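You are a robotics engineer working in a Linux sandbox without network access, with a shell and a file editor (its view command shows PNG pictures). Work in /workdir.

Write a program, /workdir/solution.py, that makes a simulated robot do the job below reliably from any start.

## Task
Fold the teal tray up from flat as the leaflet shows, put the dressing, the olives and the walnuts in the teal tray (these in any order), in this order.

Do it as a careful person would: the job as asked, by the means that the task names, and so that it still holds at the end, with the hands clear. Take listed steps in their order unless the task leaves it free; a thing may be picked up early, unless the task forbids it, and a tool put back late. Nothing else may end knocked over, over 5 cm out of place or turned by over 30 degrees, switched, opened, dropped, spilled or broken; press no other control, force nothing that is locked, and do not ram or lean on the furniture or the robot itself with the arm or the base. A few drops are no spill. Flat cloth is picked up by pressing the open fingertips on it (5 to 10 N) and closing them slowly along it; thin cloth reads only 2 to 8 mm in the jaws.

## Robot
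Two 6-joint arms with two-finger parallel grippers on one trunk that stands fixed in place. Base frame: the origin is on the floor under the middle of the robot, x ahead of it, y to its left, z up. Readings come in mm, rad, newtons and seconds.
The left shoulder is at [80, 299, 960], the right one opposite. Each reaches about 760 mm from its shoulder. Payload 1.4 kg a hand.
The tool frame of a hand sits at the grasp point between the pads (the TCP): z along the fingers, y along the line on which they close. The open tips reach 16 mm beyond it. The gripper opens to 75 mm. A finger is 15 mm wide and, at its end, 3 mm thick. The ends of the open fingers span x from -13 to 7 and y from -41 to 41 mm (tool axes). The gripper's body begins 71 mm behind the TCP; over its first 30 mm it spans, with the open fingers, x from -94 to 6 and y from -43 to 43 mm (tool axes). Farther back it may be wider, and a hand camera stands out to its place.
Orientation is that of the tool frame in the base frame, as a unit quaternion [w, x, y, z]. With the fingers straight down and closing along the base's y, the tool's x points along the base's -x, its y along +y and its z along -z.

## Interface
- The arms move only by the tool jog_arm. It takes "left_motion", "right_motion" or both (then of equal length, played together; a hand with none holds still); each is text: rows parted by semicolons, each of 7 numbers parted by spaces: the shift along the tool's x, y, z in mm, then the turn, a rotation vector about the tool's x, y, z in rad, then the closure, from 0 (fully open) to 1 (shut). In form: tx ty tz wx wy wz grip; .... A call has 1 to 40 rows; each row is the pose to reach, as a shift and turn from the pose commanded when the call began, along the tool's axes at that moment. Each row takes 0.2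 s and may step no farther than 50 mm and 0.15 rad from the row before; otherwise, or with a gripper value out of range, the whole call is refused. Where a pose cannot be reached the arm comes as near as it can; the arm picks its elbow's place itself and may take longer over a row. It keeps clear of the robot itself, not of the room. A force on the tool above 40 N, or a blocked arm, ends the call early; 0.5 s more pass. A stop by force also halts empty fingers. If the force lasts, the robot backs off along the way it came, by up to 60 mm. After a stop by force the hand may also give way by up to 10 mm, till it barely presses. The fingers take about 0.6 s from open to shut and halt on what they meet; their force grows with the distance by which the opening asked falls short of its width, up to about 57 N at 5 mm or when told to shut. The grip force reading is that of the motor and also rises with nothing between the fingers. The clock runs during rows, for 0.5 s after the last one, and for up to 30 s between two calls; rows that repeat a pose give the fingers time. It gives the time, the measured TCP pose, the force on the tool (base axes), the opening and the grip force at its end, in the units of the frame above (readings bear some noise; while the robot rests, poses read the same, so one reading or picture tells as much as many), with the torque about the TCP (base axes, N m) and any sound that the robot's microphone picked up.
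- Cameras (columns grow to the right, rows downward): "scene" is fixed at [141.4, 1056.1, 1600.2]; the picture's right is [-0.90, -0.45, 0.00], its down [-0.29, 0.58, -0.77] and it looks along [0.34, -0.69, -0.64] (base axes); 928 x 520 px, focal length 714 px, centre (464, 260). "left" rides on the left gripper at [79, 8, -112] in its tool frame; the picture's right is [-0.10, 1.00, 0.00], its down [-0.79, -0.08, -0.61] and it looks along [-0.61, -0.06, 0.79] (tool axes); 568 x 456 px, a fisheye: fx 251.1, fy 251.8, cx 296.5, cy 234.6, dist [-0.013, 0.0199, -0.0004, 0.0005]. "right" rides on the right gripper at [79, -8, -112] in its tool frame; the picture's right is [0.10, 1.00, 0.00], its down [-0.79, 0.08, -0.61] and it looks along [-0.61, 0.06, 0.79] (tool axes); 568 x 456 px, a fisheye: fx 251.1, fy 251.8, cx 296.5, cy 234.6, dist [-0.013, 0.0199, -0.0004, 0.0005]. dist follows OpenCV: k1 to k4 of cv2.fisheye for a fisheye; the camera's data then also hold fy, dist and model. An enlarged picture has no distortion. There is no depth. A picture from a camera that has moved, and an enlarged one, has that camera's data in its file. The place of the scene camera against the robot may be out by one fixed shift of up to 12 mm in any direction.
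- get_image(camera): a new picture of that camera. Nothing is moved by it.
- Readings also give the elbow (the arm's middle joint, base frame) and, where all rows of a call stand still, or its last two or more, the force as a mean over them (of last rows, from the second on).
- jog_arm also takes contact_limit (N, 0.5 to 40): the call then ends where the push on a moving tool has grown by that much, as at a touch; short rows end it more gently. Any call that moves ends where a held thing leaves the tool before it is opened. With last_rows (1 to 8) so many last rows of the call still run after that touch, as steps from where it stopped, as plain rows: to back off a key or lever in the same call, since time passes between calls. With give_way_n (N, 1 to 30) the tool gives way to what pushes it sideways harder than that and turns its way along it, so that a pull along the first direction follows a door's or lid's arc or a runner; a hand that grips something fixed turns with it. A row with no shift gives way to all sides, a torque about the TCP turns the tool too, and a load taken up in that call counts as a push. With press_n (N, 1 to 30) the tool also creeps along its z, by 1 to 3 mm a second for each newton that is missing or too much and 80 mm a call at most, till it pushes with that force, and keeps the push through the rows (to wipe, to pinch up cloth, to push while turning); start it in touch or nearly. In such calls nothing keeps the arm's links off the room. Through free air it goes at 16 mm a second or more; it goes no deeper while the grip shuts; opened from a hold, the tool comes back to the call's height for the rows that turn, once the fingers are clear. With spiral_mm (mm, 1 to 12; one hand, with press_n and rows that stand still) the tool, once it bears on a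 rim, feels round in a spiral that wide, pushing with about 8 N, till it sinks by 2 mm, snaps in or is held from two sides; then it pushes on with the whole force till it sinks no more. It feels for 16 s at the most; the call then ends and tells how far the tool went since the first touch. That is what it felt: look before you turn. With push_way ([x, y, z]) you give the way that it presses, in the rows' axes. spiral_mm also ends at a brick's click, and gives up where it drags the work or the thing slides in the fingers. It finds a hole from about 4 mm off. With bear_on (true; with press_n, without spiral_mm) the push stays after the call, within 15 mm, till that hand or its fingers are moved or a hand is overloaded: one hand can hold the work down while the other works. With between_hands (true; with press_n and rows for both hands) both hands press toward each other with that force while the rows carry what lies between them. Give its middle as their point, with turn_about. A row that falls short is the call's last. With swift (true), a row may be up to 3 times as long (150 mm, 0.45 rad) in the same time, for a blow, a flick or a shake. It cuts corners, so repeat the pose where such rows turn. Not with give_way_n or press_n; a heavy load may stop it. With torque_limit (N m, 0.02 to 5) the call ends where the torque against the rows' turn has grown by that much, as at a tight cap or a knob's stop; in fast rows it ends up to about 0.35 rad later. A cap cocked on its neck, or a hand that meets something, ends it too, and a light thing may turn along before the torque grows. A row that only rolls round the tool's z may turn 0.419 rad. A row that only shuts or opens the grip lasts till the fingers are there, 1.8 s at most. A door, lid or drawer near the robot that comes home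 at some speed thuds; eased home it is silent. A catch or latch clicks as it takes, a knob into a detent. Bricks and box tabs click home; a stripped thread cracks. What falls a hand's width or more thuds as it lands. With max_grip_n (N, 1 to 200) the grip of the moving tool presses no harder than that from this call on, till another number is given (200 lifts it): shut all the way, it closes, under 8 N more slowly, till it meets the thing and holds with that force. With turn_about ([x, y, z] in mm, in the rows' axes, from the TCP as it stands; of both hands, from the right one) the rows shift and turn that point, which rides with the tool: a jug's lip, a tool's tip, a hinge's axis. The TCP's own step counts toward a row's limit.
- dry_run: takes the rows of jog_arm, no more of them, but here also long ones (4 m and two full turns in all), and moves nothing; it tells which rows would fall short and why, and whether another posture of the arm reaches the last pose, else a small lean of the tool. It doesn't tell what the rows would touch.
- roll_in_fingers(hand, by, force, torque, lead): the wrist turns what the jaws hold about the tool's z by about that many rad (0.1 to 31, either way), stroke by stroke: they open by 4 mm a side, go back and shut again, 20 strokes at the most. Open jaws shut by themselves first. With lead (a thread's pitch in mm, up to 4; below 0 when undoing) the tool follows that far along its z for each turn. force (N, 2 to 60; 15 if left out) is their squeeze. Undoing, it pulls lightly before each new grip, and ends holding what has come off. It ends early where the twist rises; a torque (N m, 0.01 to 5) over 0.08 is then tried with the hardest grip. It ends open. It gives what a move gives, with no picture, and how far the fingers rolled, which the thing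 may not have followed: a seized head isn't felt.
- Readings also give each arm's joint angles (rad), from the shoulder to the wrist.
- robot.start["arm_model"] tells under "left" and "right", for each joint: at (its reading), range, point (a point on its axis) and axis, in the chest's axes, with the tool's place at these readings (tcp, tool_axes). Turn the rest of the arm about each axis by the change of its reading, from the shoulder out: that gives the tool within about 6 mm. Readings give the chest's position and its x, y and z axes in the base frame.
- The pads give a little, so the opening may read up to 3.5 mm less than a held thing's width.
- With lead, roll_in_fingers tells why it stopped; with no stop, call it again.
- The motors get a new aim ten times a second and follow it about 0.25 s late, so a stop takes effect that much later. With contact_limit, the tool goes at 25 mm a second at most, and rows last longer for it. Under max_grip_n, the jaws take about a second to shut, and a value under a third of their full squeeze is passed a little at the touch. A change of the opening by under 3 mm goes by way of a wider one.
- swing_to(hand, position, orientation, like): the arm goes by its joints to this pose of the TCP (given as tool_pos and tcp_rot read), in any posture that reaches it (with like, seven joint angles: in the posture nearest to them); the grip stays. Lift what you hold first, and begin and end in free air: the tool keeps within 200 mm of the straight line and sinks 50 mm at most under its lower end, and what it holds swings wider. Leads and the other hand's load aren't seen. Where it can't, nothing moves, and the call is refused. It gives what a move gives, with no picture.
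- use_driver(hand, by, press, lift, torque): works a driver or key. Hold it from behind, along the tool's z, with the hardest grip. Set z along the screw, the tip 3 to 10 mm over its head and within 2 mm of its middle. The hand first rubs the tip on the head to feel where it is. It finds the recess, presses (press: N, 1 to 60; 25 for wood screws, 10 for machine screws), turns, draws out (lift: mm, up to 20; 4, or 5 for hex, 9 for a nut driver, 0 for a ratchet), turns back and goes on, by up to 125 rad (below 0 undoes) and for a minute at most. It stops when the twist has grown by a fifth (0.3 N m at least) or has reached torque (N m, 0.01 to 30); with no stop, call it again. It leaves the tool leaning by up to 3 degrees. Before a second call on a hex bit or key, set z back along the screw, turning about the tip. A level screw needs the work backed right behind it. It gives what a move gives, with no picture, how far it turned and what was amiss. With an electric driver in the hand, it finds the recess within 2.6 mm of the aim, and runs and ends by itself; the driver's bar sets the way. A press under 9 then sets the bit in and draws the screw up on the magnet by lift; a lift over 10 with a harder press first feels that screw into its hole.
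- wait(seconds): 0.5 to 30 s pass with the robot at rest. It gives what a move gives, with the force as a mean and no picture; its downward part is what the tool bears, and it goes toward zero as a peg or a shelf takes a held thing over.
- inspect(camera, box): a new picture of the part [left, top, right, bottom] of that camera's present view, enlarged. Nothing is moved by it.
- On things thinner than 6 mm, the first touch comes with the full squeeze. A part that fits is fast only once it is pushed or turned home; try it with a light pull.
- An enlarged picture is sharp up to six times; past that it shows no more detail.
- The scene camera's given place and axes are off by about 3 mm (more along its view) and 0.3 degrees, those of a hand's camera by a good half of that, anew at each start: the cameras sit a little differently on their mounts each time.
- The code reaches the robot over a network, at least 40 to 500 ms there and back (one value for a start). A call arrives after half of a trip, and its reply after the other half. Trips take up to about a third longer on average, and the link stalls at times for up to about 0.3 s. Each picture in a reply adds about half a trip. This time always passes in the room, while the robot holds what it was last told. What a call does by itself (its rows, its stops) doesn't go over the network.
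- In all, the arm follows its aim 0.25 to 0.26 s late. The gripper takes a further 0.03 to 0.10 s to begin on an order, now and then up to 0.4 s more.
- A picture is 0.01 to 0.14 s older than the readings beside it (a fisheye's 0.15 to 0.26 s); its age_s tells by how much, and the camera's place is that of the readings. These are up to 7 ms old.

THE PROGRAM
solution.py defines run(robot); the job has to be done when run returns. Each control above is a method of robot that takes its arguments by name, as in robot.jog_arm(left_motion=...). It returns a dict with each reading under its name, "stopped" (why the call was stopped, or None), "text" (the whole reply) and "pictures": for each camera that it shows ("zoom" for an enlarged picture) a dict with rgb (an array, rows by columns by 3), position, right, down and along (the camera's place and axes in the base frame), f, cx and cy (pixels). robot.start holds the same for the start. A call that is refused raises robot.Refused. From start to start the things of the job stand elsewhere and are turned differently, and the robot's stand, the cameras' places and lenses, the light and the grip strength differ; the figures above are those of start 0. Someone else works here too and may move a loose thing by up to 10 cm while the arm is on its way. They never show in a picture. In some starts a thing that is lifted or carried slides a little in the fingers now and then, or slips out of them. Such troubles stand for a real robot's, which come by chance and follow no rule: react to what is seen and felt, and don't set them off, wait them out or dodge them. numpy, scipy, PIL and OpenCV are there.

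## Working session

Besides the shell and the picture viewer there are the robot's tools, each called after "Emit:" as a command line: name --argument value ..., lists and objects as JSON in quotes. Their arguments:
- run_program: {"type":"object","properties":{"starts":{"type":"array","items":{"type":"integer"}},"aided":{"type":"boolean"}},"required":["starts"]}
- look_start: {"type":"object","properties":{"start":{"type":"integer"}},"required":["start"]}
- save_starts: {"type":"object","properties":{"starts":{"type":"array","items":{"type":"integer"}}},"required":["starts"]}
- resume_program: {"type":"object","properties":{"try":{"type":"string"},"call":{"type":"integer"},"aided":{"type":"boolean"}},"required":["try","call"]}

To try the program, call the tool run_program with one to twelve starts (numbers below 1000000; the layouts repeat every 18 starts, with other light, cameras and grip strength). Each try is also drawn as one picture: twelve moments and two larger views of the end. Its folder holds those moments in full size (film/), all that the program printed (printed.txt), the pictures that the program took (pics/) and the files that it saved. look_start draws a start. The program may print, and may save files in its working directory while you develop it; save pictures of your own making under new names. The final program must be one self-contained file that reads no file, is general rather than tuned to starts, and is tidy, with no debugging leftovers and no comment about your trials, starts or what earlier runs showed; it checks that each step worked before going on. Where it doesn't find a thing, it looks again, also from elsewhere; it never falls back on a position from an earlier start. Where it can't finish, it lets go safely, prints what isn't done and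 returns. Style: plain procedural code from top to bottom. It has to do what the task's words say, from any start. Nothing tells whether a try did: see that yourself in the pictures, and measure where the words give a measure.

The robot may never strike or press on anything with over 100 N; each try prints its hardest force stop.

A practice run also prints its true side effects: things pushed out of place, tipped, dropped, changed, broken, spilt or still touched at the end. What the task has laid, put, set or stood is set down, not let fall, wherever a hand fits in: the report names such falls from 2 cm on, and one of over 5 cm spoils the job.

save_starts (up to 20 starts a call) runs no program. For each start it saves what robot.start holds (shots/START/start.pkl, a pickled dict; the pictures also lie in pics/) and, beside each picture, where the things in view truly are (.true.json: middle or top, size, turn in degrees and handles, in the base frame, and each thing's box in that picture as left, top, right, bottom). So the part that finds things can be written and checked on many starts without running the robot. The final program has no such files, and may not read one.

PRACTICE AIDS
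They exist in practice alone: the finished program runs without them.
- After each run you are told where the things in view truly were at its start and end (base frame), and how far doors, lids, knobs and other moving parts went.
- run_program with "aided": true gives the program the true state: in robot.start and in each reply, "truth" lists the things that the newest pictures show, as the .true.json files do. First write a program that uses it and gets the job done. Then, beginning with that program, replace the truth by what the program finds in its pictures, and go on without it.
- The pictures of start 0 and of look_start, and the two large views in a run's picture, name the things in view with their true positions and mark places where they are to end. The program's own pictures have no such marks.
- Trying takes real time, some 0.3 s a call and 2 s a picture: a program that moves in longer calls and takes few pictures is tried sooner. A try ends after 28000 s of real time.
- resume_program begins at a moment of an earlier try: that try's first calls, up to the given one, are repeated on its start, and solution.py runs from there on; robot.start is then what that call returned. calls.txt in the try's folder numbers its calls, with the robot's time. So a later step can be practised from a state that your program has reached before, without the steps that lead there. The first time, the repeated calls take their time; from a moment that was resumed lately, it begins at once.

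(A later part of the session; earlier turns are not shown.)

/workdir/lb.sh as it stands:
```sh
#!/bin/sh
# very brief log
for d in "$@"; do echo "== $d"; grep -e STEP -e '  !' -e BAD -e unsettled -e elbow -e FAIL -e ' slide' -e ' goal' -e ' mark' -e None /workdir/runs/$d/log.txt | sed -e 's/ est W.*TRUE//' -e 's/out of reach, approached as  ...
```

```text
truly, at the start (base frame, mm): teal tray middle [460.0, 258.0, 741.0], turned -109.0 degrees; dressing middle [440.0, -151.0, 796.0], turned 12.0 degrees; teal tray inside top [463.0, 257.0, 742.0], turned -109.0 degrees; olives middle [512.0, -186.0, 790.0], turned 20.0 degrees; walnuts middle [584.0, -220.0, 783.0], turned 28.0 degrees; teal tray front wall middle [396.0, 280.0, 741.0], turned to -0.0 degrees (shut 90.0, open 0.0); teal tray right front ear middle [358.0, 164.0, 741.0], turned to 0.0 degrees (shut 90.0, open 0.0); teal tray right outer wall middle [418.0, 138.0, 741.0], turned to 0.0 degrees (shut 90.0, open 0.0); teal tray right wall top middle [410.0, 116.0, 741.0], turned to -0.0 degrees (shut 90.0, open 0.0); teal tray right inner wall middle [403.0, 95.0, 741.0], turned to -0.0 degrees (shut 90.0, open 0.0); teal tray left front ear middle [438.0, 396.0, 741.0], turned to 0.0 degrees (shut 90.0, open 0.0); teal tray back wall middle [523.0, 236.0, 741.0], turned to -0.0 degrees (shut 90.0, open 0.0); teal tray right back ear middle [481.0, 121.0, 741.0], turned to 0.0 degrees (shut 90.0, open 0.0); teal tray left outer wall middle [501.0, 378.0, 741.0], turned to 0.0 degrees (shut 90.0, open 0.0); teal tray left wall top middle [509.0, 400.0, 741.0], turned to -0.0 degrees (shut 90.0, open 0.0); teal tray left back ear middle [561.0, 353.0, 741.0], turned to 0.0 degrees (shut 90.0, open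 0.0)
truly, at the end (base frame, mm): teal tray middle [378.0, 140.0, 741.0], turned -102.0 degrees; dressing middle [390.0, 187.0, 786.0], turned 56.0 degrees; teal tray inside top [381.0, 139.0, 742.0], turned -102.0 degrees; olives middle [375.0, 127.0, 780.0], turned 71.0 degrees; walnuts middle [363.0, 71.0, 773.0], turned 85.0 degrees; teal tray left wall top middle [400.0, 242.0, 783.0], turned to 91.9 degrees (shut 90.0, open 0.0); teal tray left outer wall middle [400.0, 244.0, 762.0], turned to 89.3 degrees (shut 90.0, open 0.0); teal tray left inner wall middle [399.0, 239.0, 762.0], turned to 87.2 degrees (shut 90.0, open 0.0); teal tray right wall top middle [355.0, 39.0, 783.0], turned to 93.7 degrees (shut 90.0, open 0.0); teal tray right outer wall middle [355.0, 37.0, 762.0], turned to 89.3 degrees (shut 90.0, open 0.0); teal tray right inner wall middle [356.0, 42.0, 762.0], turned to 85.3 degrees (shut 90.0, open 0.0); prep board middle [512.0, -186.0, 746.0], turned 64.0 degrees; teal tray front wall middle [332.0, 150.0, 762.0], turned to 89.7 degrees (shut 90.0, open 0.0); teal tray back wall middle [422.0, 131.0, 762.0], turned to 90.3 degrees (shut 90.0, open 0.0)
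truly, parts that move: teal tray front wall turns from 90 (shut) to 0 (open) degrees: -0 at the start, -0.1 to 153.3 on the way, 89.7 at the end; teal tray right front ear turns from 90 (shut) to 0 (open) degrees: 0 at the start, -45 to 165.8 on the way, 89.3 at the end; teal tray right outer wall turns from 90 (shut) to 0 (open) degrees: 0 at the start, -0.1 to 90.8 on the way, 89.3 at the end; teal tray right wall top turns from 90 (shut) to 0 (open) degrees: -0 at the start, -0 to 103.5 on the way, 93.7 at the end; teal tray right inner wall turns from 90 (shut) to 0 (open) degrees: -0 at the start, -0 to 106.2 on the way, 85.3 at the end; teal tray left front ear turns from 90 (shut) to 0 (open) degrees: 0 at the start, -45 to 172 on the way, 89.4 at the end; teal tray back wall turns from 90 (shut) to 0 (open) degrees: -0 at the start, -0 to 146 on the way, 90.3 at the end; teal tray right back ear turns from 90 (shut) to 0 (open) degrees: 0 at the start, -20.7 to 172 on the way, 89.4 at the end

start 208: the program ran to its end; ended at 806 s after 407 calls; force stops 0; side effects: none; picture: runs/089_start208/film.png
truly, at the start (base frame, mm): teal tray middle [375.0, 19.0, 741.0], turned 94.0 degrees; dressing middle [318.0, -372.0, 796.0], turned 51.0 degrees; teal tray inside top [371.0, 18.0, 742.0], turned 94.0 degrees; olives middle [396.0, -354.0, 790.0], turned 59.0 degrees; walnuts middle [474.0, -336.0, 783.0], turned 67.0 degrees; teal tray back wall middle [308.0, 14.0, 741.0], turned to -0.0 degrees (shut 90.0, open 0.0); teal tray right back ear middle [302.0, 137.0, 741.0], turned to 0.0 degrees (shut 90.0, open 0.0); teal tray right outer wall middle [366.0, 145.0, 741.0], turned to 0.0 degrees (shut 90.0, open 0.0); teal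 tray left back ear middle [318.0, -108.0, 741.0], turned to 0.0 degrees (shut 90.0, open 0.0); teal tray right wall top middle [365.0, 169.0, 741.0], turned to -0.0 degrees (shut 90.0, open 0.0); teal tray front wall middle [442.0, 23.0, 741.0], turned to -0.0 degrees (shut 90.0, open 0.0); teal tray right inner wall middle [363.0, 191.0, 741.0], turned to -0.0 degrees (shut 90.0, open 0.0); teal tray left outer wall middle [383.0, -108.0, 741.0], turned to 0.0 degrees (shut 90.0, open 0.0); teal tray right front ear middle [432.0, 145.0, 741.0], turned to 0.0 degrees (shut 90.0, open 0.0); teal tray left wall top middle [385.0, -131.0, 741.0], turned to -0.0 degrees (shut 90.0, open 0.0); teal tray left front ear middle [448.0, -99.0, 741.0], turned to 0.0 degrees (shut 90.0, open 0.0)
truly, at the end (base frame, mm): teal tray middle [358.0, 140.0, 741.0], turned 76.0 degrees; dressing middle [369.0, 193.0, 786.0], turned 96.0 degrees; teal tray inside top [355.0, 141.0, 742.0], turned 76.0 degrees; olives middle [353.0, 132.0, 780.0], turned 124.0 degrees; walnuts middle [341.0, 74.0, 773.0], turned 140.0 degrees; teal tray right wall top middle [383.0, 241.0, 783.0], turned to 94.4 degrees (shut 90.0, open 0.0); teal tray right outer wall middle [384.0, 243.0, 762.0], turned to 89.3 degrees (shut 90.0, open 0.0); teal tray right inner wall middle [383.0, 238.0, 762.0], turned to 84.6 degrees (shut 90.0, open 0.0); teal tray left wall top middle [334.0, 39.0, 783.0], turned to 94.2 degrees (shut 90.0, open 0.0); prep board middle [396.0, -354.0, 746.0], turned 103.0 degrees; teal tray left outer wall middle [333.0, 37.0, 762.0], turned to 89.3 degrees (shut 90.0, open 0.0); teal tray left inner wall middle [334.0, 42.0, 762.0], turned to 84.8 degrees (shut 90.0, open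 0.0); teal tray back wall middle [314.0, 151.0, 762.0], turned to 90.0 degrees (shut 90.0, open 0.0); teal tray front wall middle [403.0, 129.0, 762.0], turned to 90.3 degrees (shut 90.0, open 0.0); tray leaflet middle [581.0, 167.0, 873.0], turned -84.0 degrees
truly, parts that move: teal tray back wall turns from 90 (shut) to 0 (open) degrees: -0 at the start, -0.1 to 149.7 on the way, 90 at the end; teal tray right back ear turns from 90 (shut) to 0 (open) degrees: 0 at the start, -28 to 166 on the way, 89.4 at the end; teal tray right outer wall turns from 90 (shut) to 0 (open) degrees: 0 at the start, 0 to 90.7 on the way, 89.3 at the end; teal tray left back ear turns from 90 (shut) to 0 (open) degrees: 0 at the start, -28 to 171.1 on the way, 89.4 at the end; teal tray right wall top turns from 90 (shut) to 0 (open) degrees: -0 at the start, -0 to 100.8 on the way, 94.4 at the end; teal tray front wall turns from 90 (shut) to 0 (open) degrees: -0 at the start, -0 to 141.7 on the way, 90.3 at the end; teal tray right inner wall turns from 90 (shut) to 0 (open) degrees: -0 at the start, -0 to 108.6 on the way, 84.6 at the end; teal tray left outer wall turns from 90 (shut) to 0 (open) degrees: 0 at the start, 0 to 90.7 on the way, 89.3 at the end

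start 209: the program ran to its end; ended at 801 s after 444 calls; force stops 0; side effects: none; picture: runs/089_start209/film.png
truly, at the start (base frame, mm): teal tray middle [461.0, 333.0, 741.0], turned -101.0 degrees; dressing middle [530.0, -128.0, 796.0], turned -132.0 degrees; teal tray inside top [465.0, 332.0, 742.0], turned -101.0 degrees; olives middle [451.0, -142.0, 790.0], turned -124.0 degrees; walnuts middle [372.0, -155.0, 783.0], turned -116.0 degrees; teal tray right front ear middle [373.0, 226.0, 741.0], turned to 0.0 degrees (shut 90.0, open 0.0); teal tray front wall middle [395.0, 346.0, 741.0], turned to -0.0 degrees (shut 90.0, open 0.0); teal tray right outer wall middle [436.0, 209.0, 741.0], turned to 0.0 degrees (shut 90.0, open 0.0); teal tray right wall top middle [432.0, 186.0, 741.0], turned to -0.0 degrees (shut 90.0, open 0.0); teal tray right inner wall middle [427.0, 164.0, 741.0], turned to -0.0 degrees (shut 90.0, open 0.0); teal tray left front ear middle [421.0, 466.0, 741.0], turned to 0.0 degrees (shut 90.0, open 0.0); prep board middle [451.0, -142.0, 746.0], turned -80.0 degrees; teal tray right back ear middle [501.0, 200.0, 741.0], turned to 0.0 degrees (shut 90.0, open 0.0); teal tray back wall middle [527.0, 320.0, 741.0], turned to -0.0 degrees (shut 90.0, open 0.0); teal tray left outer wall middle [486.0, 458.0, 741.0], turned to 0.0 degrees (shut 90.0, open 0.0); teal tray left wall top middle [491.0, 481.0, 741.0], turned to -0.0 degrees (shut 90.0, open 0.0)
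truly, at the end (base frame, mm): teal tray middle [359.0, 137.0, 741.0], turned -105.0 degrees; dressing middle [342.0, 63.0, 786.0], turned -86.0 degrees; teal tray inside top [363.0, 136.0, 742.0], turned -105.0 degrees; olives middle [357.0, 124.0, 780.0], turned -80.0 degrees; walnuts middle [369.0, 185.0, 773.0], turned -86.0 degrees; teal tray left wall top middle [385.0, 237.0, 783.0], turned to 89.1 degrees (shut 90.0, open 0.0); teal tray left outer wall middle [386.0, 239.0, 762.0], turned to 89.3 degrees (shut 90.0, open 0.0); teal tray left inner wall middle [385.0, 234.0, 763.0], turned to 89.9 degrees (shut 90.0, open 0.0); prep board middle [451.0, -142.0, 746.0], turned -80.0 degrees; teal tray right wall top middle [333.0, 36.0, 783.0], turned to 89.5 degrees (shut 90.0, open 0.0); teal tray right outer wall middle [332.0, 34.0, 762.0], turned to 89.3 degrees (shut 90.0, open 0.0); teal tray right inner wall middle [333.0, 39.0, 763.0], turned to 89.5 degrees (shut 90.0, open 0.0); teal tray front wall middle [315.0, 149.0, 762.0], turned to 90.1 degrees (shut 90.0, open 0.0); teal tray back wall middle [403.0, 125.0, 762.0], turned to 90.6 degrees (shut 90.0, open 0.0)
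truly, parts that move: teal tray right front ear turns from 90 (shut) to 0 (open) degrees: 0 at the start, -21.7 to 169.8 on the way, 89.4 at the end; teal tray front wall turns from 90 (shut) to 0 (open) degrees: -0 at the start, -0.1 to 146.5 on the way, 90.1 at the end; teal tray right outer wall turns from 90 (shut) to 0 (open) degrees: 0 at the start, -0.1 to 90.7 on the way, 89.3 at the end; teal tray right wall top turns from 90 (shut) to 0 (open) degrees: -0 at the start, -0 to 101.5 on the way, 89.5 at the end; teal tray right inner wall turns from 90 (shut) to 0 (open) degrees: -0 at the start, -0 to 111.1 on the way, 89.5 at the end; teal tray left front ear turns from 90 (shut) to 0 (open) degrees: 0 at the start, -21.7 to 161.3 on the way, 89.4 at the end; teal tray right back ear turns from 90 (shut) to 0 (open) degrees: 0 at the start, -23.9 to 169.5 on the way, 89.4 at the end; teal tray back wall turns from 90 (shut) to 0 (open) degrees: -0 at the start, -0 to 147.3 on the way, 90.6 at the end

start 210: the program ran to its end; ended at 817 s after 413 calls; force stops 0; side effects: none; picture: runs/089_start210/film.png
truly, at the start (base frame, mm): teal tray middle [459.0, 199.0, 741.0], turned 102.0 degrees; dressing middle [464.0, -181.0, 796.0], turned -150.0 degrees; teal tray inside top [455.0, 198.0, 742.0], turned 102.0 degrees; olives middle [385.0, -170.0, 790.0], turned -142.0 degrees; walnuts middle [306.0, -159.0, 783.0], turned -134.0 degrees; teal tray right back ear middle [370.0, 305.0, 741.0], turned to 0.0 degrees (shut 90.0, open 0.0); teal tray back wall middle [393.0, 185.0, 741.0], turned to -0.0 degrees (shut 90.0, open 0.0); teal tray right outer wall middle [433.0, 323.0, 741.0], turned to 0.0 degrees (shut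 90.0, open 0.0); teal tray right wall top middle [428.0, 346.0, 741.0], turned to -0.0 degrees (shut 90.0, open 0.0); teal tray right inner wall middle [423.0, 368.0, 741.0], turned to -0.0 degrees (shut 90.0, open 0.0); teal tray right front ear middle [498.0, 332.0, 741.0], turned to 0.0 degrees (shut 90.0, open 0.0); teal tray front wall middle [525.0, 212.0, 741.0], turned to -0.0 degrees (shut 90.0, open 0.0); teal tray left back ear middle [420.0, 65.0, 741.0], turned to 0.0 degrees (shut 90.0, open 0.0); prep board middle [385.0, -170.0, 746.0], turned -98.0 degrees; teal tray left outer wall middle [485.0, 74.0, 741.0], turned to 0.0 degrees (shut 90.0, open 0.0); teal tray left wall top middle [490.0, 52.0, 741.0], turned to -0.0 degrees (shut 90.0, open 0.0)
truly, at the end (base frame, mm): teal tray middle [359.0, 145.0, 741.0], turned 75.0 degrees; dressing middle [338.0, 75.0, 786.0], turned -100.0 degrees; teal tray inside top [355.0, 146.0, 742.0], turned 75.0 degrees; olives middle [352.0, 136.0, 780.0], turned -105.0 degrees; walnuts middle [367.0, 196.0, 773.0], turned -133.0 degrees; prep board middle [385.0, -170.0, 746.0], turned -98.0 degrees; teal tray right wall top middle [385.0, 245.0, 783.0], turned to 88.8 degrees (shut 90.0, open 0.0); teal tray right outer wall middle [386.0, 247.0, 762.0], turned to 89.3 degrees (shut 90.0, open 0.0); teal tray right inner wall middle [385.0, 242.0, 763.0], turned to 90.2 degrees (shut 90.0, open 0.0); teal tray left wall top middle [333.0, 44.0, 783.0], turned to 87.6 degrees (shut 90.0, open 0.0); teal tray left outer wall middle [333.0, 42.0, 762.0], turned to 89.3 degrees (shut 90.0, open 0.0); teal tray left front ear middle [359.0, 38.0, 760.0], turned to 89.4 degrees (shut 90.0, open 0.0); teal tray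 left inner wall middle [334.0, 47.0, 763.0], turned to 91.4 degrees (shut 90.0, open 0.0); teal tray back wall middle [315.0, 156.0, 762.0], turned to 90.7 degrees (shut 90.0, open 0.0); teal tray front wall middle [404.0, 133.0, 762.0], turned to 90.6 degrees (shut 90.0, open 0.0)
truly, parts that move: teal tray right back ear turns from 90 (shut) to 0 (open) degrees: 0 at the start, -28.5 to 166.2 on the way, 89.4 at the end; teal tray back wall turns from 90 (shut) to 0 (open) degrees: -0 at the start, -0.1 to 149.8 on the way, 90.7 at the end; teal tray right outer wall turns from 90 (shut) to 0 (open) degrees: 0 at the start, 0 to 90.6 on the way, 89.3 at the end; teal tray right wall top turns from 90 (shut) to 0 (open) degrees: -0 at the start, -0 to 101.3 on the way, 88.8 at the end; teal tray right inner wall turns from 90 (shut) to 0 (open) degrees: -0 at the start, -0 to 107.7 on the way, 90.2 at the end; teal tray right front ear turns from 90 (shut) to 0 (open) degrees: 0 at the start, -16.2 to 164.6 on the way, 89.4 at the end; teal tray front wall turns from 90 (shut) to 0 (open) degrees: -0 at the start, -0 to 144.7 on the way, 90.6 at the end; teal tray left back ear turns from 90 (shut) to 0 (open) degrees: 0 at the start, -28.5 to 168.7 on the way, 89.4 at the end

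start 211: the program ran to its end; ended at 858 s after 451 calls; force stops 0; side effects: none; picture: runs/089_start211/film.png
truly, at the start (base frame, mm): teal tray middle [405.0, 236.0, 741.0], turned -121.0 degrees; dressing middle [511.0, -84.0, 796.0], turned -60.0 degrees; teal tray inside top [408.0, 234.0, 742.0], turned -121.0 degrees; olives middle [499.0, -163.0, 790.0], turned -52.0 degrees; walnuts middle [487.0, -242.0, 783.0], turned -44.0 degrees; teal tray front wall middle [348.0, 271.0, 741.0], turned to -0.0 degrees (shut 90.0, open 0.0); teal tray right front ear middle [285.0, 165.0, 741.0], turned to 0.0 degrees (shut 90.0, open 0.0); teal tray right outer wall middle [339.0, 127.0, 741.0], turned to 0.0 degrees (shut 90.0, open 0.0); teal tray right wall top middle [327.0, 108.0, 741.0], turned to -0.0 degrees (shut 90.0, open 0.0); teal tray back wall middle [462.0, 201.0, 741.0], turned to -0.0 degrees (shut 90.0, open 0.0); teal tray right inner wall middle [315.0, 88.0, 741.0], turned to -0.0 degrees (shut 90.0, open 0.0); teal tray left front ear middle [413.0, 374.0, 741.0], turned to 0.0 degrees (shut 90.0, open 0.0); teal tray right back ear middle [397.0, 97.0, 741.0], turned to 0.0 degrees (shut 90.0, open 0.0); teal tray left outer wall middle [471.0, 344.0, 741.0], turned to 0.0 degrees (shut 90.0, open 0.0); teal tray left wall top middle [484.0, 364.0, 741.0], turned to -0.0 degrees (shut 90.0, open 0.0); teal tray left back ear middle [525.0, 306.0, 741.0], turned to 0.0 degrees (shut 90.0, open 0.0)
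truly, at the end (base frame, mm): teal tray middle [356.0, 152.0, 741.0], turned -104.0 degrees; dressing middle [340.0, 88.0, 786.0], turned -19.0 degrees; teal tray inside top [360.0, 151.0, 742.0], turned -104.0 degrees; olives middle [352.0, 147.0, 780.0], turned -5.0 degrees; walnuts middle [370.0, 203.0, 773.0], turned 14.0 degrees; teal tray left wall top middle [381.0, 253.0, 783.0], turned to 88.3 degrees (shut 90.0, open 0.0); teal tray left outer wall middle [381.0, 255.0, 762.0], turned to 89.3 degrees (shut 90.0, open 0.0); teal tray left inner wall middle [380.0, 250.0, 763.0], turned to 90.7 degrees (shut 90.0, open 0.0); teal tray right wall top middle [332.0, 51.0, 783.0], turned to 88.5 degrees (shut 90.0, open 0.0); prep board middle [499.0, -163.0, 746.0], turned -8.0 degrees; teal tray front wall middle [312.0, 163.0, 762.0], turned to 90.1 degrees (shut 90.0, open 0.0); teal tray right outer wall middle [332.0, 49.0, 762.0], turned to 89.3 degrees (shut 90.0, open 0.0); teal tray right inner wall middle [333.0, 54.0, 763.0], turned to 90.5 degrees (shut 90.0, open 0.0); teal tray back wall middle [401.0, 141.0, 762.0], turned to 91.0 degrees (shut 90.0, open 0.0)
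truly, parts that move: teal tray front wall turns from 90 (shut) to 0 (open) degrees: -0 at the start, -0.1 to 145.7 on the way, 90.1 at the end; teal tray right front ear turns from 90 (shut) to 0 (open) degrees: 0 at the start, -19.4 to 161.9 on the way, 89.4 at the end; teal tray right outer wall turns from 90 (shut) to 0 (open) degrees: 0 at the start, -0.1 to 90.7 on the way, 89.3 at the end; teal tray right wall top turns from 90 (shut) to 0 (open) degrees: -0 at the start, -0 to 101 on the way, 88.5 at the end; teal tray back wall turns from 90 (shut) to 0 (open) degrees: -0 at the start, -0 to 147.2 on the way, 91 at the end; teal tray right inner wall turns from 90 (shut) to 0 (open) degrees: -0 at the start, -0 to 106.5 on the way, 90.5 at the end; teal tray left front ear turns from 90 (shut) to 0 (open) degrees: 0 at the start, -19.4 to 162.5 on the way, 89.4 at the end; teal tray right back ear turns from 90 (shut) to 0 (open) degrees: 0 at the start, -23.7 to 170.2 on the way, 89.4 at the end

start 214: the program ran to its end; ended at 820 s after 423 calls; force stops 0; side effects: none; picture: runs/089_start214/film.png
truly, at the start (base frame, mm): teal tray middle [500.0, 98.0, 741.0], turned -107.0 degrees; dressing middle [398.0, -209.0, 796.0], turned -30.0 degrees; teal tray inside top [504.0, 96.0, 742.0], turned -107.0 degrees; olives middle [429.0, -283.0, 790.0], turned -22.0 degrees; walnuts middle [459.0, -357.0, 783.0], turned -14.0 degrees; teal tray front wall middle [436.0, 118.0, 741.0], turned to -0.0 degrees (shut 90.0, open 0.0); teal tray right front ear middle [401.0, 0.0, 741.0], turned to 0.0 degrees (shut 90.0, open 0.0); teal tray right outer wall middle [462.0, -23.0, 741.0], turned to 0.0 degrees (shut 90.0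, open 0.0); teal tray right wall top middle [455.0, -46.0, 741.0], turned to -0.0 degrees (shut 90.0, open 0.0); teal tray right inner wall middle [448.0, -67.0, 741.0], turned to -0.0 degrees (shut 90.0, open 0.0); teal tray left front ear middle [474.0, 234.0, 741.0], turned to 0.0 degrees (shut 90.0, open 0.0); teal tray back wall middle [564.0, 78.0, 741.0], turned to -0.0 degrees (shut 90.0, open 0.0); teal tray right back ear middle [525.0, -39.0, 741.0], turned to 0.0 degrees (shut 90.0, open 0.0); teal tray left outer wall middle [538.0, 219.0, 741.0], turned to 0.0 degrees (shut 90.0, open 0.0); teal tray left wall top middle [545.0, 241.0, 741.0], turned to -0.0 degrees (shut 90.0, open 0.0); teal tray left inner wall middle [552.0, 263.0, 741.0], turned to -0.0 degrees (shut 90.0, open 0.0)
truly, at the end (base frame, mm): teal tray middle [359.0, 143.0, 741.0], turned -105.0 degrees; dressing middle [373.0, 195.0, 786.0], turned 11.0 degrees; teal tray inside top [363.0, 142.0, 742.0], turned -105.0 degrees; olives middle [358.0, 135.0, 780.0], turned 38.0 degrees; walnuts middle [341.0, 80.0, 773.0], turned 58.0 degrees; teal tray left wall top middle [386.0, 243.0, 783.0], turned to 87.8 degrees (shut 90.0, open 0.0); teal tray left outer wall middle [387.0, 245.0, 762.0], turned to 89.3 degrees (shut 90.0, open 0.0); teal tray left inner wall middle [385.0, 240.0, 763.0], turned to 91.2 degrees (shut 90.0, open 0.0); prep board middle [429.0, -284.0, 746.0], turned 22.0 degrees; teal tray right wall top middle [333.0, 42.0, 783.0], turned to 90.3 degrees (shut 90.0, open 0.0); teal tray right outer wall middle [332.0, 40.0, 762.0], turned to 89.3 degrees (shut 90.0, open 0.0); teal tray right inner wall middle [334.0, 45.0, 763.0], turned to 88.7 degrees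 (shut 90.0, open 0.0); teal tray front wall middle [315.0, 155.0, 762.0], turned to 90.2 degrees (shut 90.0, open 0.0); teal tray back wall middle [404.0, 131.0, 762.0], turned to 90.6 degrees (shut 90.0, open 0.0)
truly, parts that move: teal tray front wall turns from 90 (shut) to 0 (open) degrees: -0 at the start, -0.1 to 146.9 on the way, 90.2 at the end; teal tray right front ear turns from 90 (shut) to 0 (open) degrees: 0 at the start, -23 to 171.8 on the way, 89.4 at the end; teal tray right outer wall turns from 90 (shut) to 0 (open) degrees: 0 at the start, 0 to 90.8 on the way, 89.3 at the end; teal tray right wall top turns from 90 (shut) to 0 (open) degrees: -0 at the start, -0 to 102.9 on the way, 90.3 at the end; teal tray right inner wall turns from 90 (shut) to 0 (open) degrees: -0 at the start, -0 to 105.3 on the way, 88.7 at the end; teal tray left front ear turns from 90 (shut) to 0 (open) degrees: 0 at the start, -23 to 169.4 on the way, 89.4 at the end; teal tray back wall turns from 90 (shut) to 0 (open) degrees: -0 at the start, -0 to 147 on the way, 90.6 at the end; teal tray right back ear turns from 90 (shut) to 0 (open) degrees: 0 at the start, -23.2 to 169.4 on the way, 89.4 at the end
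```

```bash
cd /workdir; ./lb.sh 089_start202 | cut -c1-150 | head -40; ./lb.sh 089_start201 | grep -e '  !' | cut -c1-150
```

```text
== 089_start202
3 4s goal 218.0 345 140 (437 168 y117 t0) W -0 -0
5 7s slide [-95. -35.   0.] -17.749688851626445 (437 168 y117 t0) W -0 -0
15 22s slide [-20.  -3.   0.] -17.23810887141437 (362 137 y116 t0) W 0 0
30 48s slide [-9.  0.  0.] -1.6856879408666288 (350 133 y101 t0) W 0 0
54 91s STEP ('wall', -1) (353 132 y103 t0) W 30 1
74 124s STEP ('wall', 1) (353 131 y102 t0) W 38 21
98 168s STEP ('wall', -1) (353 131 y102 t0) W 87 21 |-8 0 o0 t1 i-0 |-8 0 o0 t1 i-0
120 209s STEP ('wall', 1) (354 130 y103 t0) W 87 89 |-8 -14 o0 t1 i-0 |-8 -14 o0 t1 i-0
121 214s mark bring [ 8. 11.  0.] -19.66151090450292 (354 130 y103 t0) W 87 89 |-8 -14 o0 t1 i-0 |-8 -14 o0 t1 i-0
133 232s mark bring [ -7. -10.   0.] 1.6991767027854507 (362 141 y82 t0) W 87 88 |-8 -14 o-0 t1 i-0 |-8 -14 o0 t1 i-0
161 284s STEP ('ear', 1, 1) (368 137 y81 t0) W 87 89 |-8 74 o0 t1 i-0 |-8 -14 o1 t1 i-0
185 328s STEP ('ear', 1, -1) (373 138 y80 t0) W 87 89 |87 74 o0 t1 i-0 |-8 -14 o1 t1 i-0
186 333s mark bring [-8.  3.  0.] 183.27858246953053 (373 138 y80 t0) W 87 89 |87 74 o0 t1 i-0 |-8 -14 o1 t1 i-0
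200 360s mark bring [-18.  -3.   0.] 1.3296119505884008 (382 142 y83 t0) W 87 89 |86 74 o0 t1 i-0 |-8 -14 o1 t1 i-0
229 419s STEP ('ear', 1, 1) (386 138 y82 t0) W 89 87 |-14 74 o0 t1 i-0 |74 86 o1 t1 i-0
253 464s STEP ('ear', 1, -1) (389 137 y82 t0) W 89 87 |87 74 o0 t1 i-0 |74 86 o1 t1 i-0
254 468s mark bring [-25.   4.   0.] 1.707777651276544 (389 137 y82 t0) W 89 87 |87 74 o0 t1 i-0 |74 86 o1 t1 i-0
266 485s mark bring [-11.  -6.   0.] 0.7932998036723546 (365 141 y83 t0) W 89 87 |87 74 o0 t1 i-0 |74 86 o1 t1 i-0
284 525s STEP ('outer', 1) (364 142 y83 t0) W 89 87 |87 75 o22 t1 i1 |74 86 o1 t1 i-0
296 546s    unsettled l [223.   3.   6.] c [226.  -0.  -8.] F [ 7.  2. 33.] g 41.1 
317 594s   ! ['stopped in row 11 (left hand): the force on the tool passed its limit at 45 N (the readings are from after the stop); the commanded pos
323 607s   ! ['stopped in row 2 (left hand): the force on the tool passed its limit at 42 N (the readings are from after the stop); the commanded pose
330 620s    look l 130 0.86 BAD d18 [77. 21. 80.] [-0. -2.] w-=89/89 w+=87/87 o+=78/9
332 622s STEP ('outer', 1) (364 138 y81 t0) W 89 87 |87 74 o9 t14 i26 |74 86 o0 t0 i-0
341 636s    look l 169 0.89 BAD d42 [116.  -6. 114.] [ 1. -2.] o+=11/9
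343 639s    look l 167 0.86 BAD d13 [168.  -2.  76.] [ 1. -2.] o+=-0/9
376 710s STEP ('outer', 1) (367 136 y80 t0) W 89 87 |87 74 o9 t75 i27 |74 86 o-0 t0 i-0
402 759s   ! ['stopped in row 13 (left hand): the force on the tool passed its limit at 44 N (the readings are from after the stop); the commanded pos
407 771s   ! ['stopped in row 16 (left hand): the force on the tool passed its limit at 41 N (the readings are from after the stop); the commanded pos
420 797s STEP ('outer', 1) (366 134 y77 t0) W 75 87 |87 74 o9 t77 i48 |73 86 o0 t0 i-0
447 847s   ! ['stopped in row 2 (left hand): the force on the tool passed its limit at 40 N (the readings are from after the stop); the commanded pose
464 882s STEP ('outer', 1) (366 130 y75 t0) W 75 87 |87 74 o8 t76 i48 |73 86 o0 t0 i-0
490 931s   ! ['stopped in row 12 (left hand): the force on the tool passed its limit at 46 N (the readings are from after the stop); the commanded pos
508 968s STEP ('outer', 1) (365 127 y71 t0) W 75 87 |87 74 o8 t74 i52 |73 86 o0 t0 i-0
530 1008s   ! ['stopped in row 3 (left hand): the force on the tool passed its limit at 40 N (the readings are from after the stop); the commanded pos
534 1017s   ! ['stopped in row 12 (left hand): the force on the tool passed its limit at 48 N (the readings are from after the stop); the commanded po
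552 1055s STEP ('outer', 1) (365 125 y69 t0) W 75 87 |87 74 o8 t75 i53 |73 86 o-0 t0 i-0
578 1104s   ! ['stopped in row 14 (left hand): the force on the tool passed its limit at 45 N (the readings are from after the stop); the commanded po
589 1129s   ! ['stopped in row 2 (left hand): the force on the tool passed its limit at 40 N (the readings are from after the stop); the commanded pos
11 18s   ! ['stopped in row 15 (left hand): the force on the tool passed its limit at 40 N (the readings are from after the stop); the commanded pose 
298 574s   ! ['heard: click']
364 715s   ! ['heard: click']
```

```bash
cd /workdir; awk '$1>=133 && $1<=186' runs/089_start202/log.txt | cut -c1-170 | grep -e pinch -e ' ear' -e STEP -e 'e++' -e 'e+-'; awk '$1>=266 && $1<=332' runs/089_start202/log.txt | cut -c1-170; echo; grep -h -e tipped runs/089*/log.txt | cut -c1-100; grep -h "STEP ('outer" runs/089*/log.txt runs/085*/log.txt | grep -o 'TRUE.*' | grep -o ' o[0-9]* t[01] i[01-]* |' | sort | uniq -c; awk '$1<=15' runs/089_start201/log.txt | cut -c1-150
```

```text
135 235s    look l 153 0.97  d14 [83. -8. 86.] [-0. -3.] w-=89/87 w+=88/88 e++=-14/-14 e+-=-9/-8 e-+=-14/-14 e--=-8/-8
145 252s    pinch r [-29.  46.  16.] c [-30.  47.  13.] F [-1.  1.  2.] g 1.2 
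152 269s    ear l [107.  21.  14.] c [72. 28. 10.] F [13. -3.  2.] g 0.0 
160 284s    look l 154 0.98  d20 [67. 15. 86.] [-1. -5.] w-=88/87 w+=90/89 e++=83/74
161 284s STEP ('ear', 1, 1) est W 88 90 |-9 75 o0 t0 i0 |-8 -14 o0 t0 i0 TRUE (368 137 y81 t0) W 87 89 |-8 74 o0 t1 i-0 |-8 -14 o1 t1 i-0
169 298s    pinch r [-30. -48.  14.] c [-30. -47.  13.] F [0. 1. 1.] g 1.2 
176 314s    ear l [ 72. -25.  10.] c [ 72. -28.  10.] F [-0.  2.  1.] g 0.0 
184 328s    look l 165 0.98  d19 [82.  7. 83.] [-2. -3.] w-=89/87 w+=90/89 e+-=84/87
185 328s STEP ('ear', 1, -1) est W 89 90 |85 75 o0 t0 i0 |-8 -14 o0 t0 i0 TRUE (373 138 y80 t0) W 87 89 |87 74 o0 t1 i-0 |-8 -14 o1 t1 i-0
266 485s    look l 105 0.96  d5 [ -6.   1. 103.] [-0. -5.] 
266 485s mark bring [-11.  -6.   0.] 0.7932998036723546 (365 141 y83 t0) W 89 87 |87 74 o0 t1 i-0 |74 86 o1 t1 i-0
268 488s    look l 172 0.97  d11 [ 78. -12.  86.] [-0. -4.] w-=90/89 w+=88/87
271 494s    look l 142 0.97  d9 [17. 58. 67.] [ 0. -1.] 
273 496s    look l 100 0.98  d7 [20. 44. 59.] [-1. -4.] 
275 498s    look l 95 0.98  d1 [22. 46. 65.] [-0. -5.] 
277 502s    pinch l [15. 48. 13.] c [15. 47. 13.] F [ 0. -1.  1.] g 1.2 
279 513s    tipped l [71. 45. 88.] c [71. 47. 87.] F [0. 1. 1.] g 1.2 
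284 525s    look l 178 0.97  d8 [ 73. -11.  92.] [ 0. -6.] w-=90/89 w+=87/87 o+=23/22
284 525s STEP ('outer', 1) est W 90 87 |85 75 o23 t0 i0 |75 85 o0 t0 i0 TRUE (364 142 y83 t0) W 89 87 |87 75 o22 t1 i1 |74 86 o1 t1 i-0
288 535s    look r 170 0.97  d8 [-73.  -4.  82.] [-1.  1.] 
290 537s    look r 159 0.96  d1 [-35.  47.  61.] [-0.  1.] 
292 541s    pinch r [-30.  46.  13.] c [-30.  47.  13.] F [-1.  0.  2.] g 1.2 
293 541s    look l 191 0.96  d16 [149.   2. 112.] [ 1. -1.] o+=14/14
295 544s    look l 194 0.96  d11 [231.   2.  45.] [-2. -3.] o+=15/14
296 546s    unsettled l [223.   3.   6.] c [226.  -0.  -8.] F [ 7.  2. 33.] g 41.1 
303 565s    roll l [93.  1. 15.] c [93. -0. 13.] F [-0.  1.  1.] g 25.5 
305 568s    shut l [107.   1.   6.] c [104.  -0.   4.] F [ 0. -2.  1.] g 1.2 
307 572s    seat l [107.   1.   3.] c [103.  -0.  -4.] F [ 1.  5. 23.] g 1.8 
310 578s    again l [107.   1.  24.] c [103.  -0.  22.] F [0. 1. 0.] g 1.2 
312 584s    seat l [107.  -2.   4.] c [103.  -0.  -4.] F [ 0.  3. 25.] g 1.5 
315 589s    again l [107.   1.  24.] c [103.  -0.  22.] F [ 0. -3.  1.] g 0.9 
317 594s   ! ['stopped in row 11 (left hand): the force on the tool passed its limit at 45 N (the readings are from after the stop); the commanded pose is now the me']
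317 594s    seat l [108.   1.  21.] c [108.   1.  21.] F [ 1.  3. 15.] g 0.9 
320 601s    again l [106.   5.  17.] c [103.   0.  22.] F [1. 0. 1.] g 1.2 
322 606s    seat l [106.   6.  -1.] c [103.   0.  -4.] F [ 1.  4. 35.] g 2.1 
323 607s   ! ['stopped in row 2 (left hand): the force on the tool passed its limit at 42 N (the readings are from after the stop); the commanded pose is now the mea']
330 620s    look l 130 0.86 BAD d18 [77. 21. 80.] [-0. -2.] w-=89/89 w+=87/87 o+=78/9
332 622s    look l 172 0.95  d18 [ 70.  18. 152.] [-0. -2.] w-=91/89 w+=88/87 o+=9/9
332 622s STEP ('outer', 1) est W 91 88 |85 75 o9 t56 i50 |75 85 o0 t0 i0 TRUE (364 138 y81 t0) W 89 87 |87 74 o9 t14 i26 |74 86 o0 t0 i-0

253 476s    tipped l [58. 46. 81.] c [57. 47. 80.] F [-1.  0.  0.] g 1.0 
324 626s    tipped l [63. 46. 87.] c [64. 47. 84.] F [0. 0. 6.] g 1.0 
265 488s    tipped l [72. 48. 88.] c [71. 48. 87.] F [-0.  2.  1.] g 0.9 
331 628s    tipped l [73. 46. 88.] c [71. 47. 87.] F [-1.  1.  1.] g 0.9 
260 478s    tipped l [72. 47. 87.] c [71. 48. 87.] F [0. 1. 2.] g 1.2 
335 630s    tipped l [72. 49. 87.] c [71. 48. 87.] F [-2. -0.  1.] g 1.2 
266 504s    tipped l [71. 44. 91.] c [71. 45. 87.] F [0. 0. 6.] g 1.1 
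337 657s    tipped l [69. 43. 91.] c [71. 46. 87.] F [1. 1. 7.] g 1.1 
279 513s    tipped l [71. 45. 88.] c [71. 47. 87.] F [0. 1. 1.] g 1.2 
278 548s    tipped l [72. 46. 88.] c [71. 48. 87.] F [-0.  3.  4.] g 1.2 
349 706s    tipped l [73. 45. 88.] c [71. 46. 87.] F [0. 0. 4.] g 1.2 
272 586s    tipped l [72. 46. 85.] c [71. 46. 87.] F [0. 2. 3.] g 1.1 
341 755s    tipped l [71. 45. 87.] c [71. 46. 87.] F [-0.  1.  1.] g 1.1 
242 457s    tipped l [72. 49. 87.] c [71. 48. 87.] F [-1.  1.  0.] g 1.1 
315 608s    tipped l [72. 48. 87.] c [71. 46. 87.] F [-0. -1.  0.] g 1.1 
278 476s    tipped l [72. 46. 87.] c [71. 46. 87.] F [-0. -0.  3.] g 1.2 
353 620s    tipped l [65. 47. 84.] c [64. 46. 84.] F [-1.  1. -0.] g 1.2 
263 493s    tipped l [72. 47. 88.] c [71. 47. 87.] F [-0.  1. -0.] g 1.1 
325 630s    tipped l [72. 48. 88.] c [71. 46. 87.] F [-0.  1.  1.] g 1.1 
270 491s    tipped l [66. 49. 84.] c [64. 47. 84.] F [-1.  1.  1.] g 1.1 
349 651s    tipped l [71. 47. 87.] c [71. 47. 87.] F [-0.  1.  2.] g 1.1 
265 487s    tipped l [65. 44. 84.] c [64. 47. 84.] F [ 0. -0.  0.] g 1.1 
336 637s    tipped l [64. 46. 84.] c [64. 47. 84.] F [-1.  1.  2.] g 1.1 
      1  o20 t1 i1 |
      1  o21 t1 i1 |
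      3  o22 t1 i1 |
      3  o24 t1 i1 |
      4  o26 t1 i1 |
      6  o27 t1 i1 |
      5  o28 t1 i1 |
      2  o29 t1 i1 |
      1  o30 t1 i0 |
      1  o30 t1 i1 |
      2  o31 t1 i1 |
      4  o32 t1 i1 |
      4  o33 t1 i1 |
3 4s    look r 239 0.93  d26 [-413.  -55.  306.] [0. 0.] 
3 4s survey {'dressing': array([ 0.,  5., -3.]), 'olives': array([ 0.,  3., -3.]), 'walnuts': array([ 2.,  2., -7.])}
3 4s goal 310.0 417.0 140 (507 178 y58 t0) W -0 -0
5 8s    look l 245 0.97  d8 [ -1.  -4. 114.] [0. 0.] 
5 8s slide [-94. -37.   0.] 37.129814851001775 (507 178 y58 t0) W -0 -0
7 10s    look l 246 0.97  d2 [ -2.  -1. 110.] [ 0. -2.] 
9 12s    look l 225 0.98  d2 [ 1. -1. 15.] [ 0. -2.] 
11 18s   ! ['stopped in row 15 (left hand): the force on the tool passed its limit at 40 N (the readings are from after the stop); the commanded pose 
11 18s short {'left': array([-36.,  -3.,  -0.])} [[1.5, -0.5, 4.6]] (457 157 y57 t0) W 0 0
14 22s    look l 233 0.97  d44 [-37.  32. 106.] [ 1. -2.] 
```

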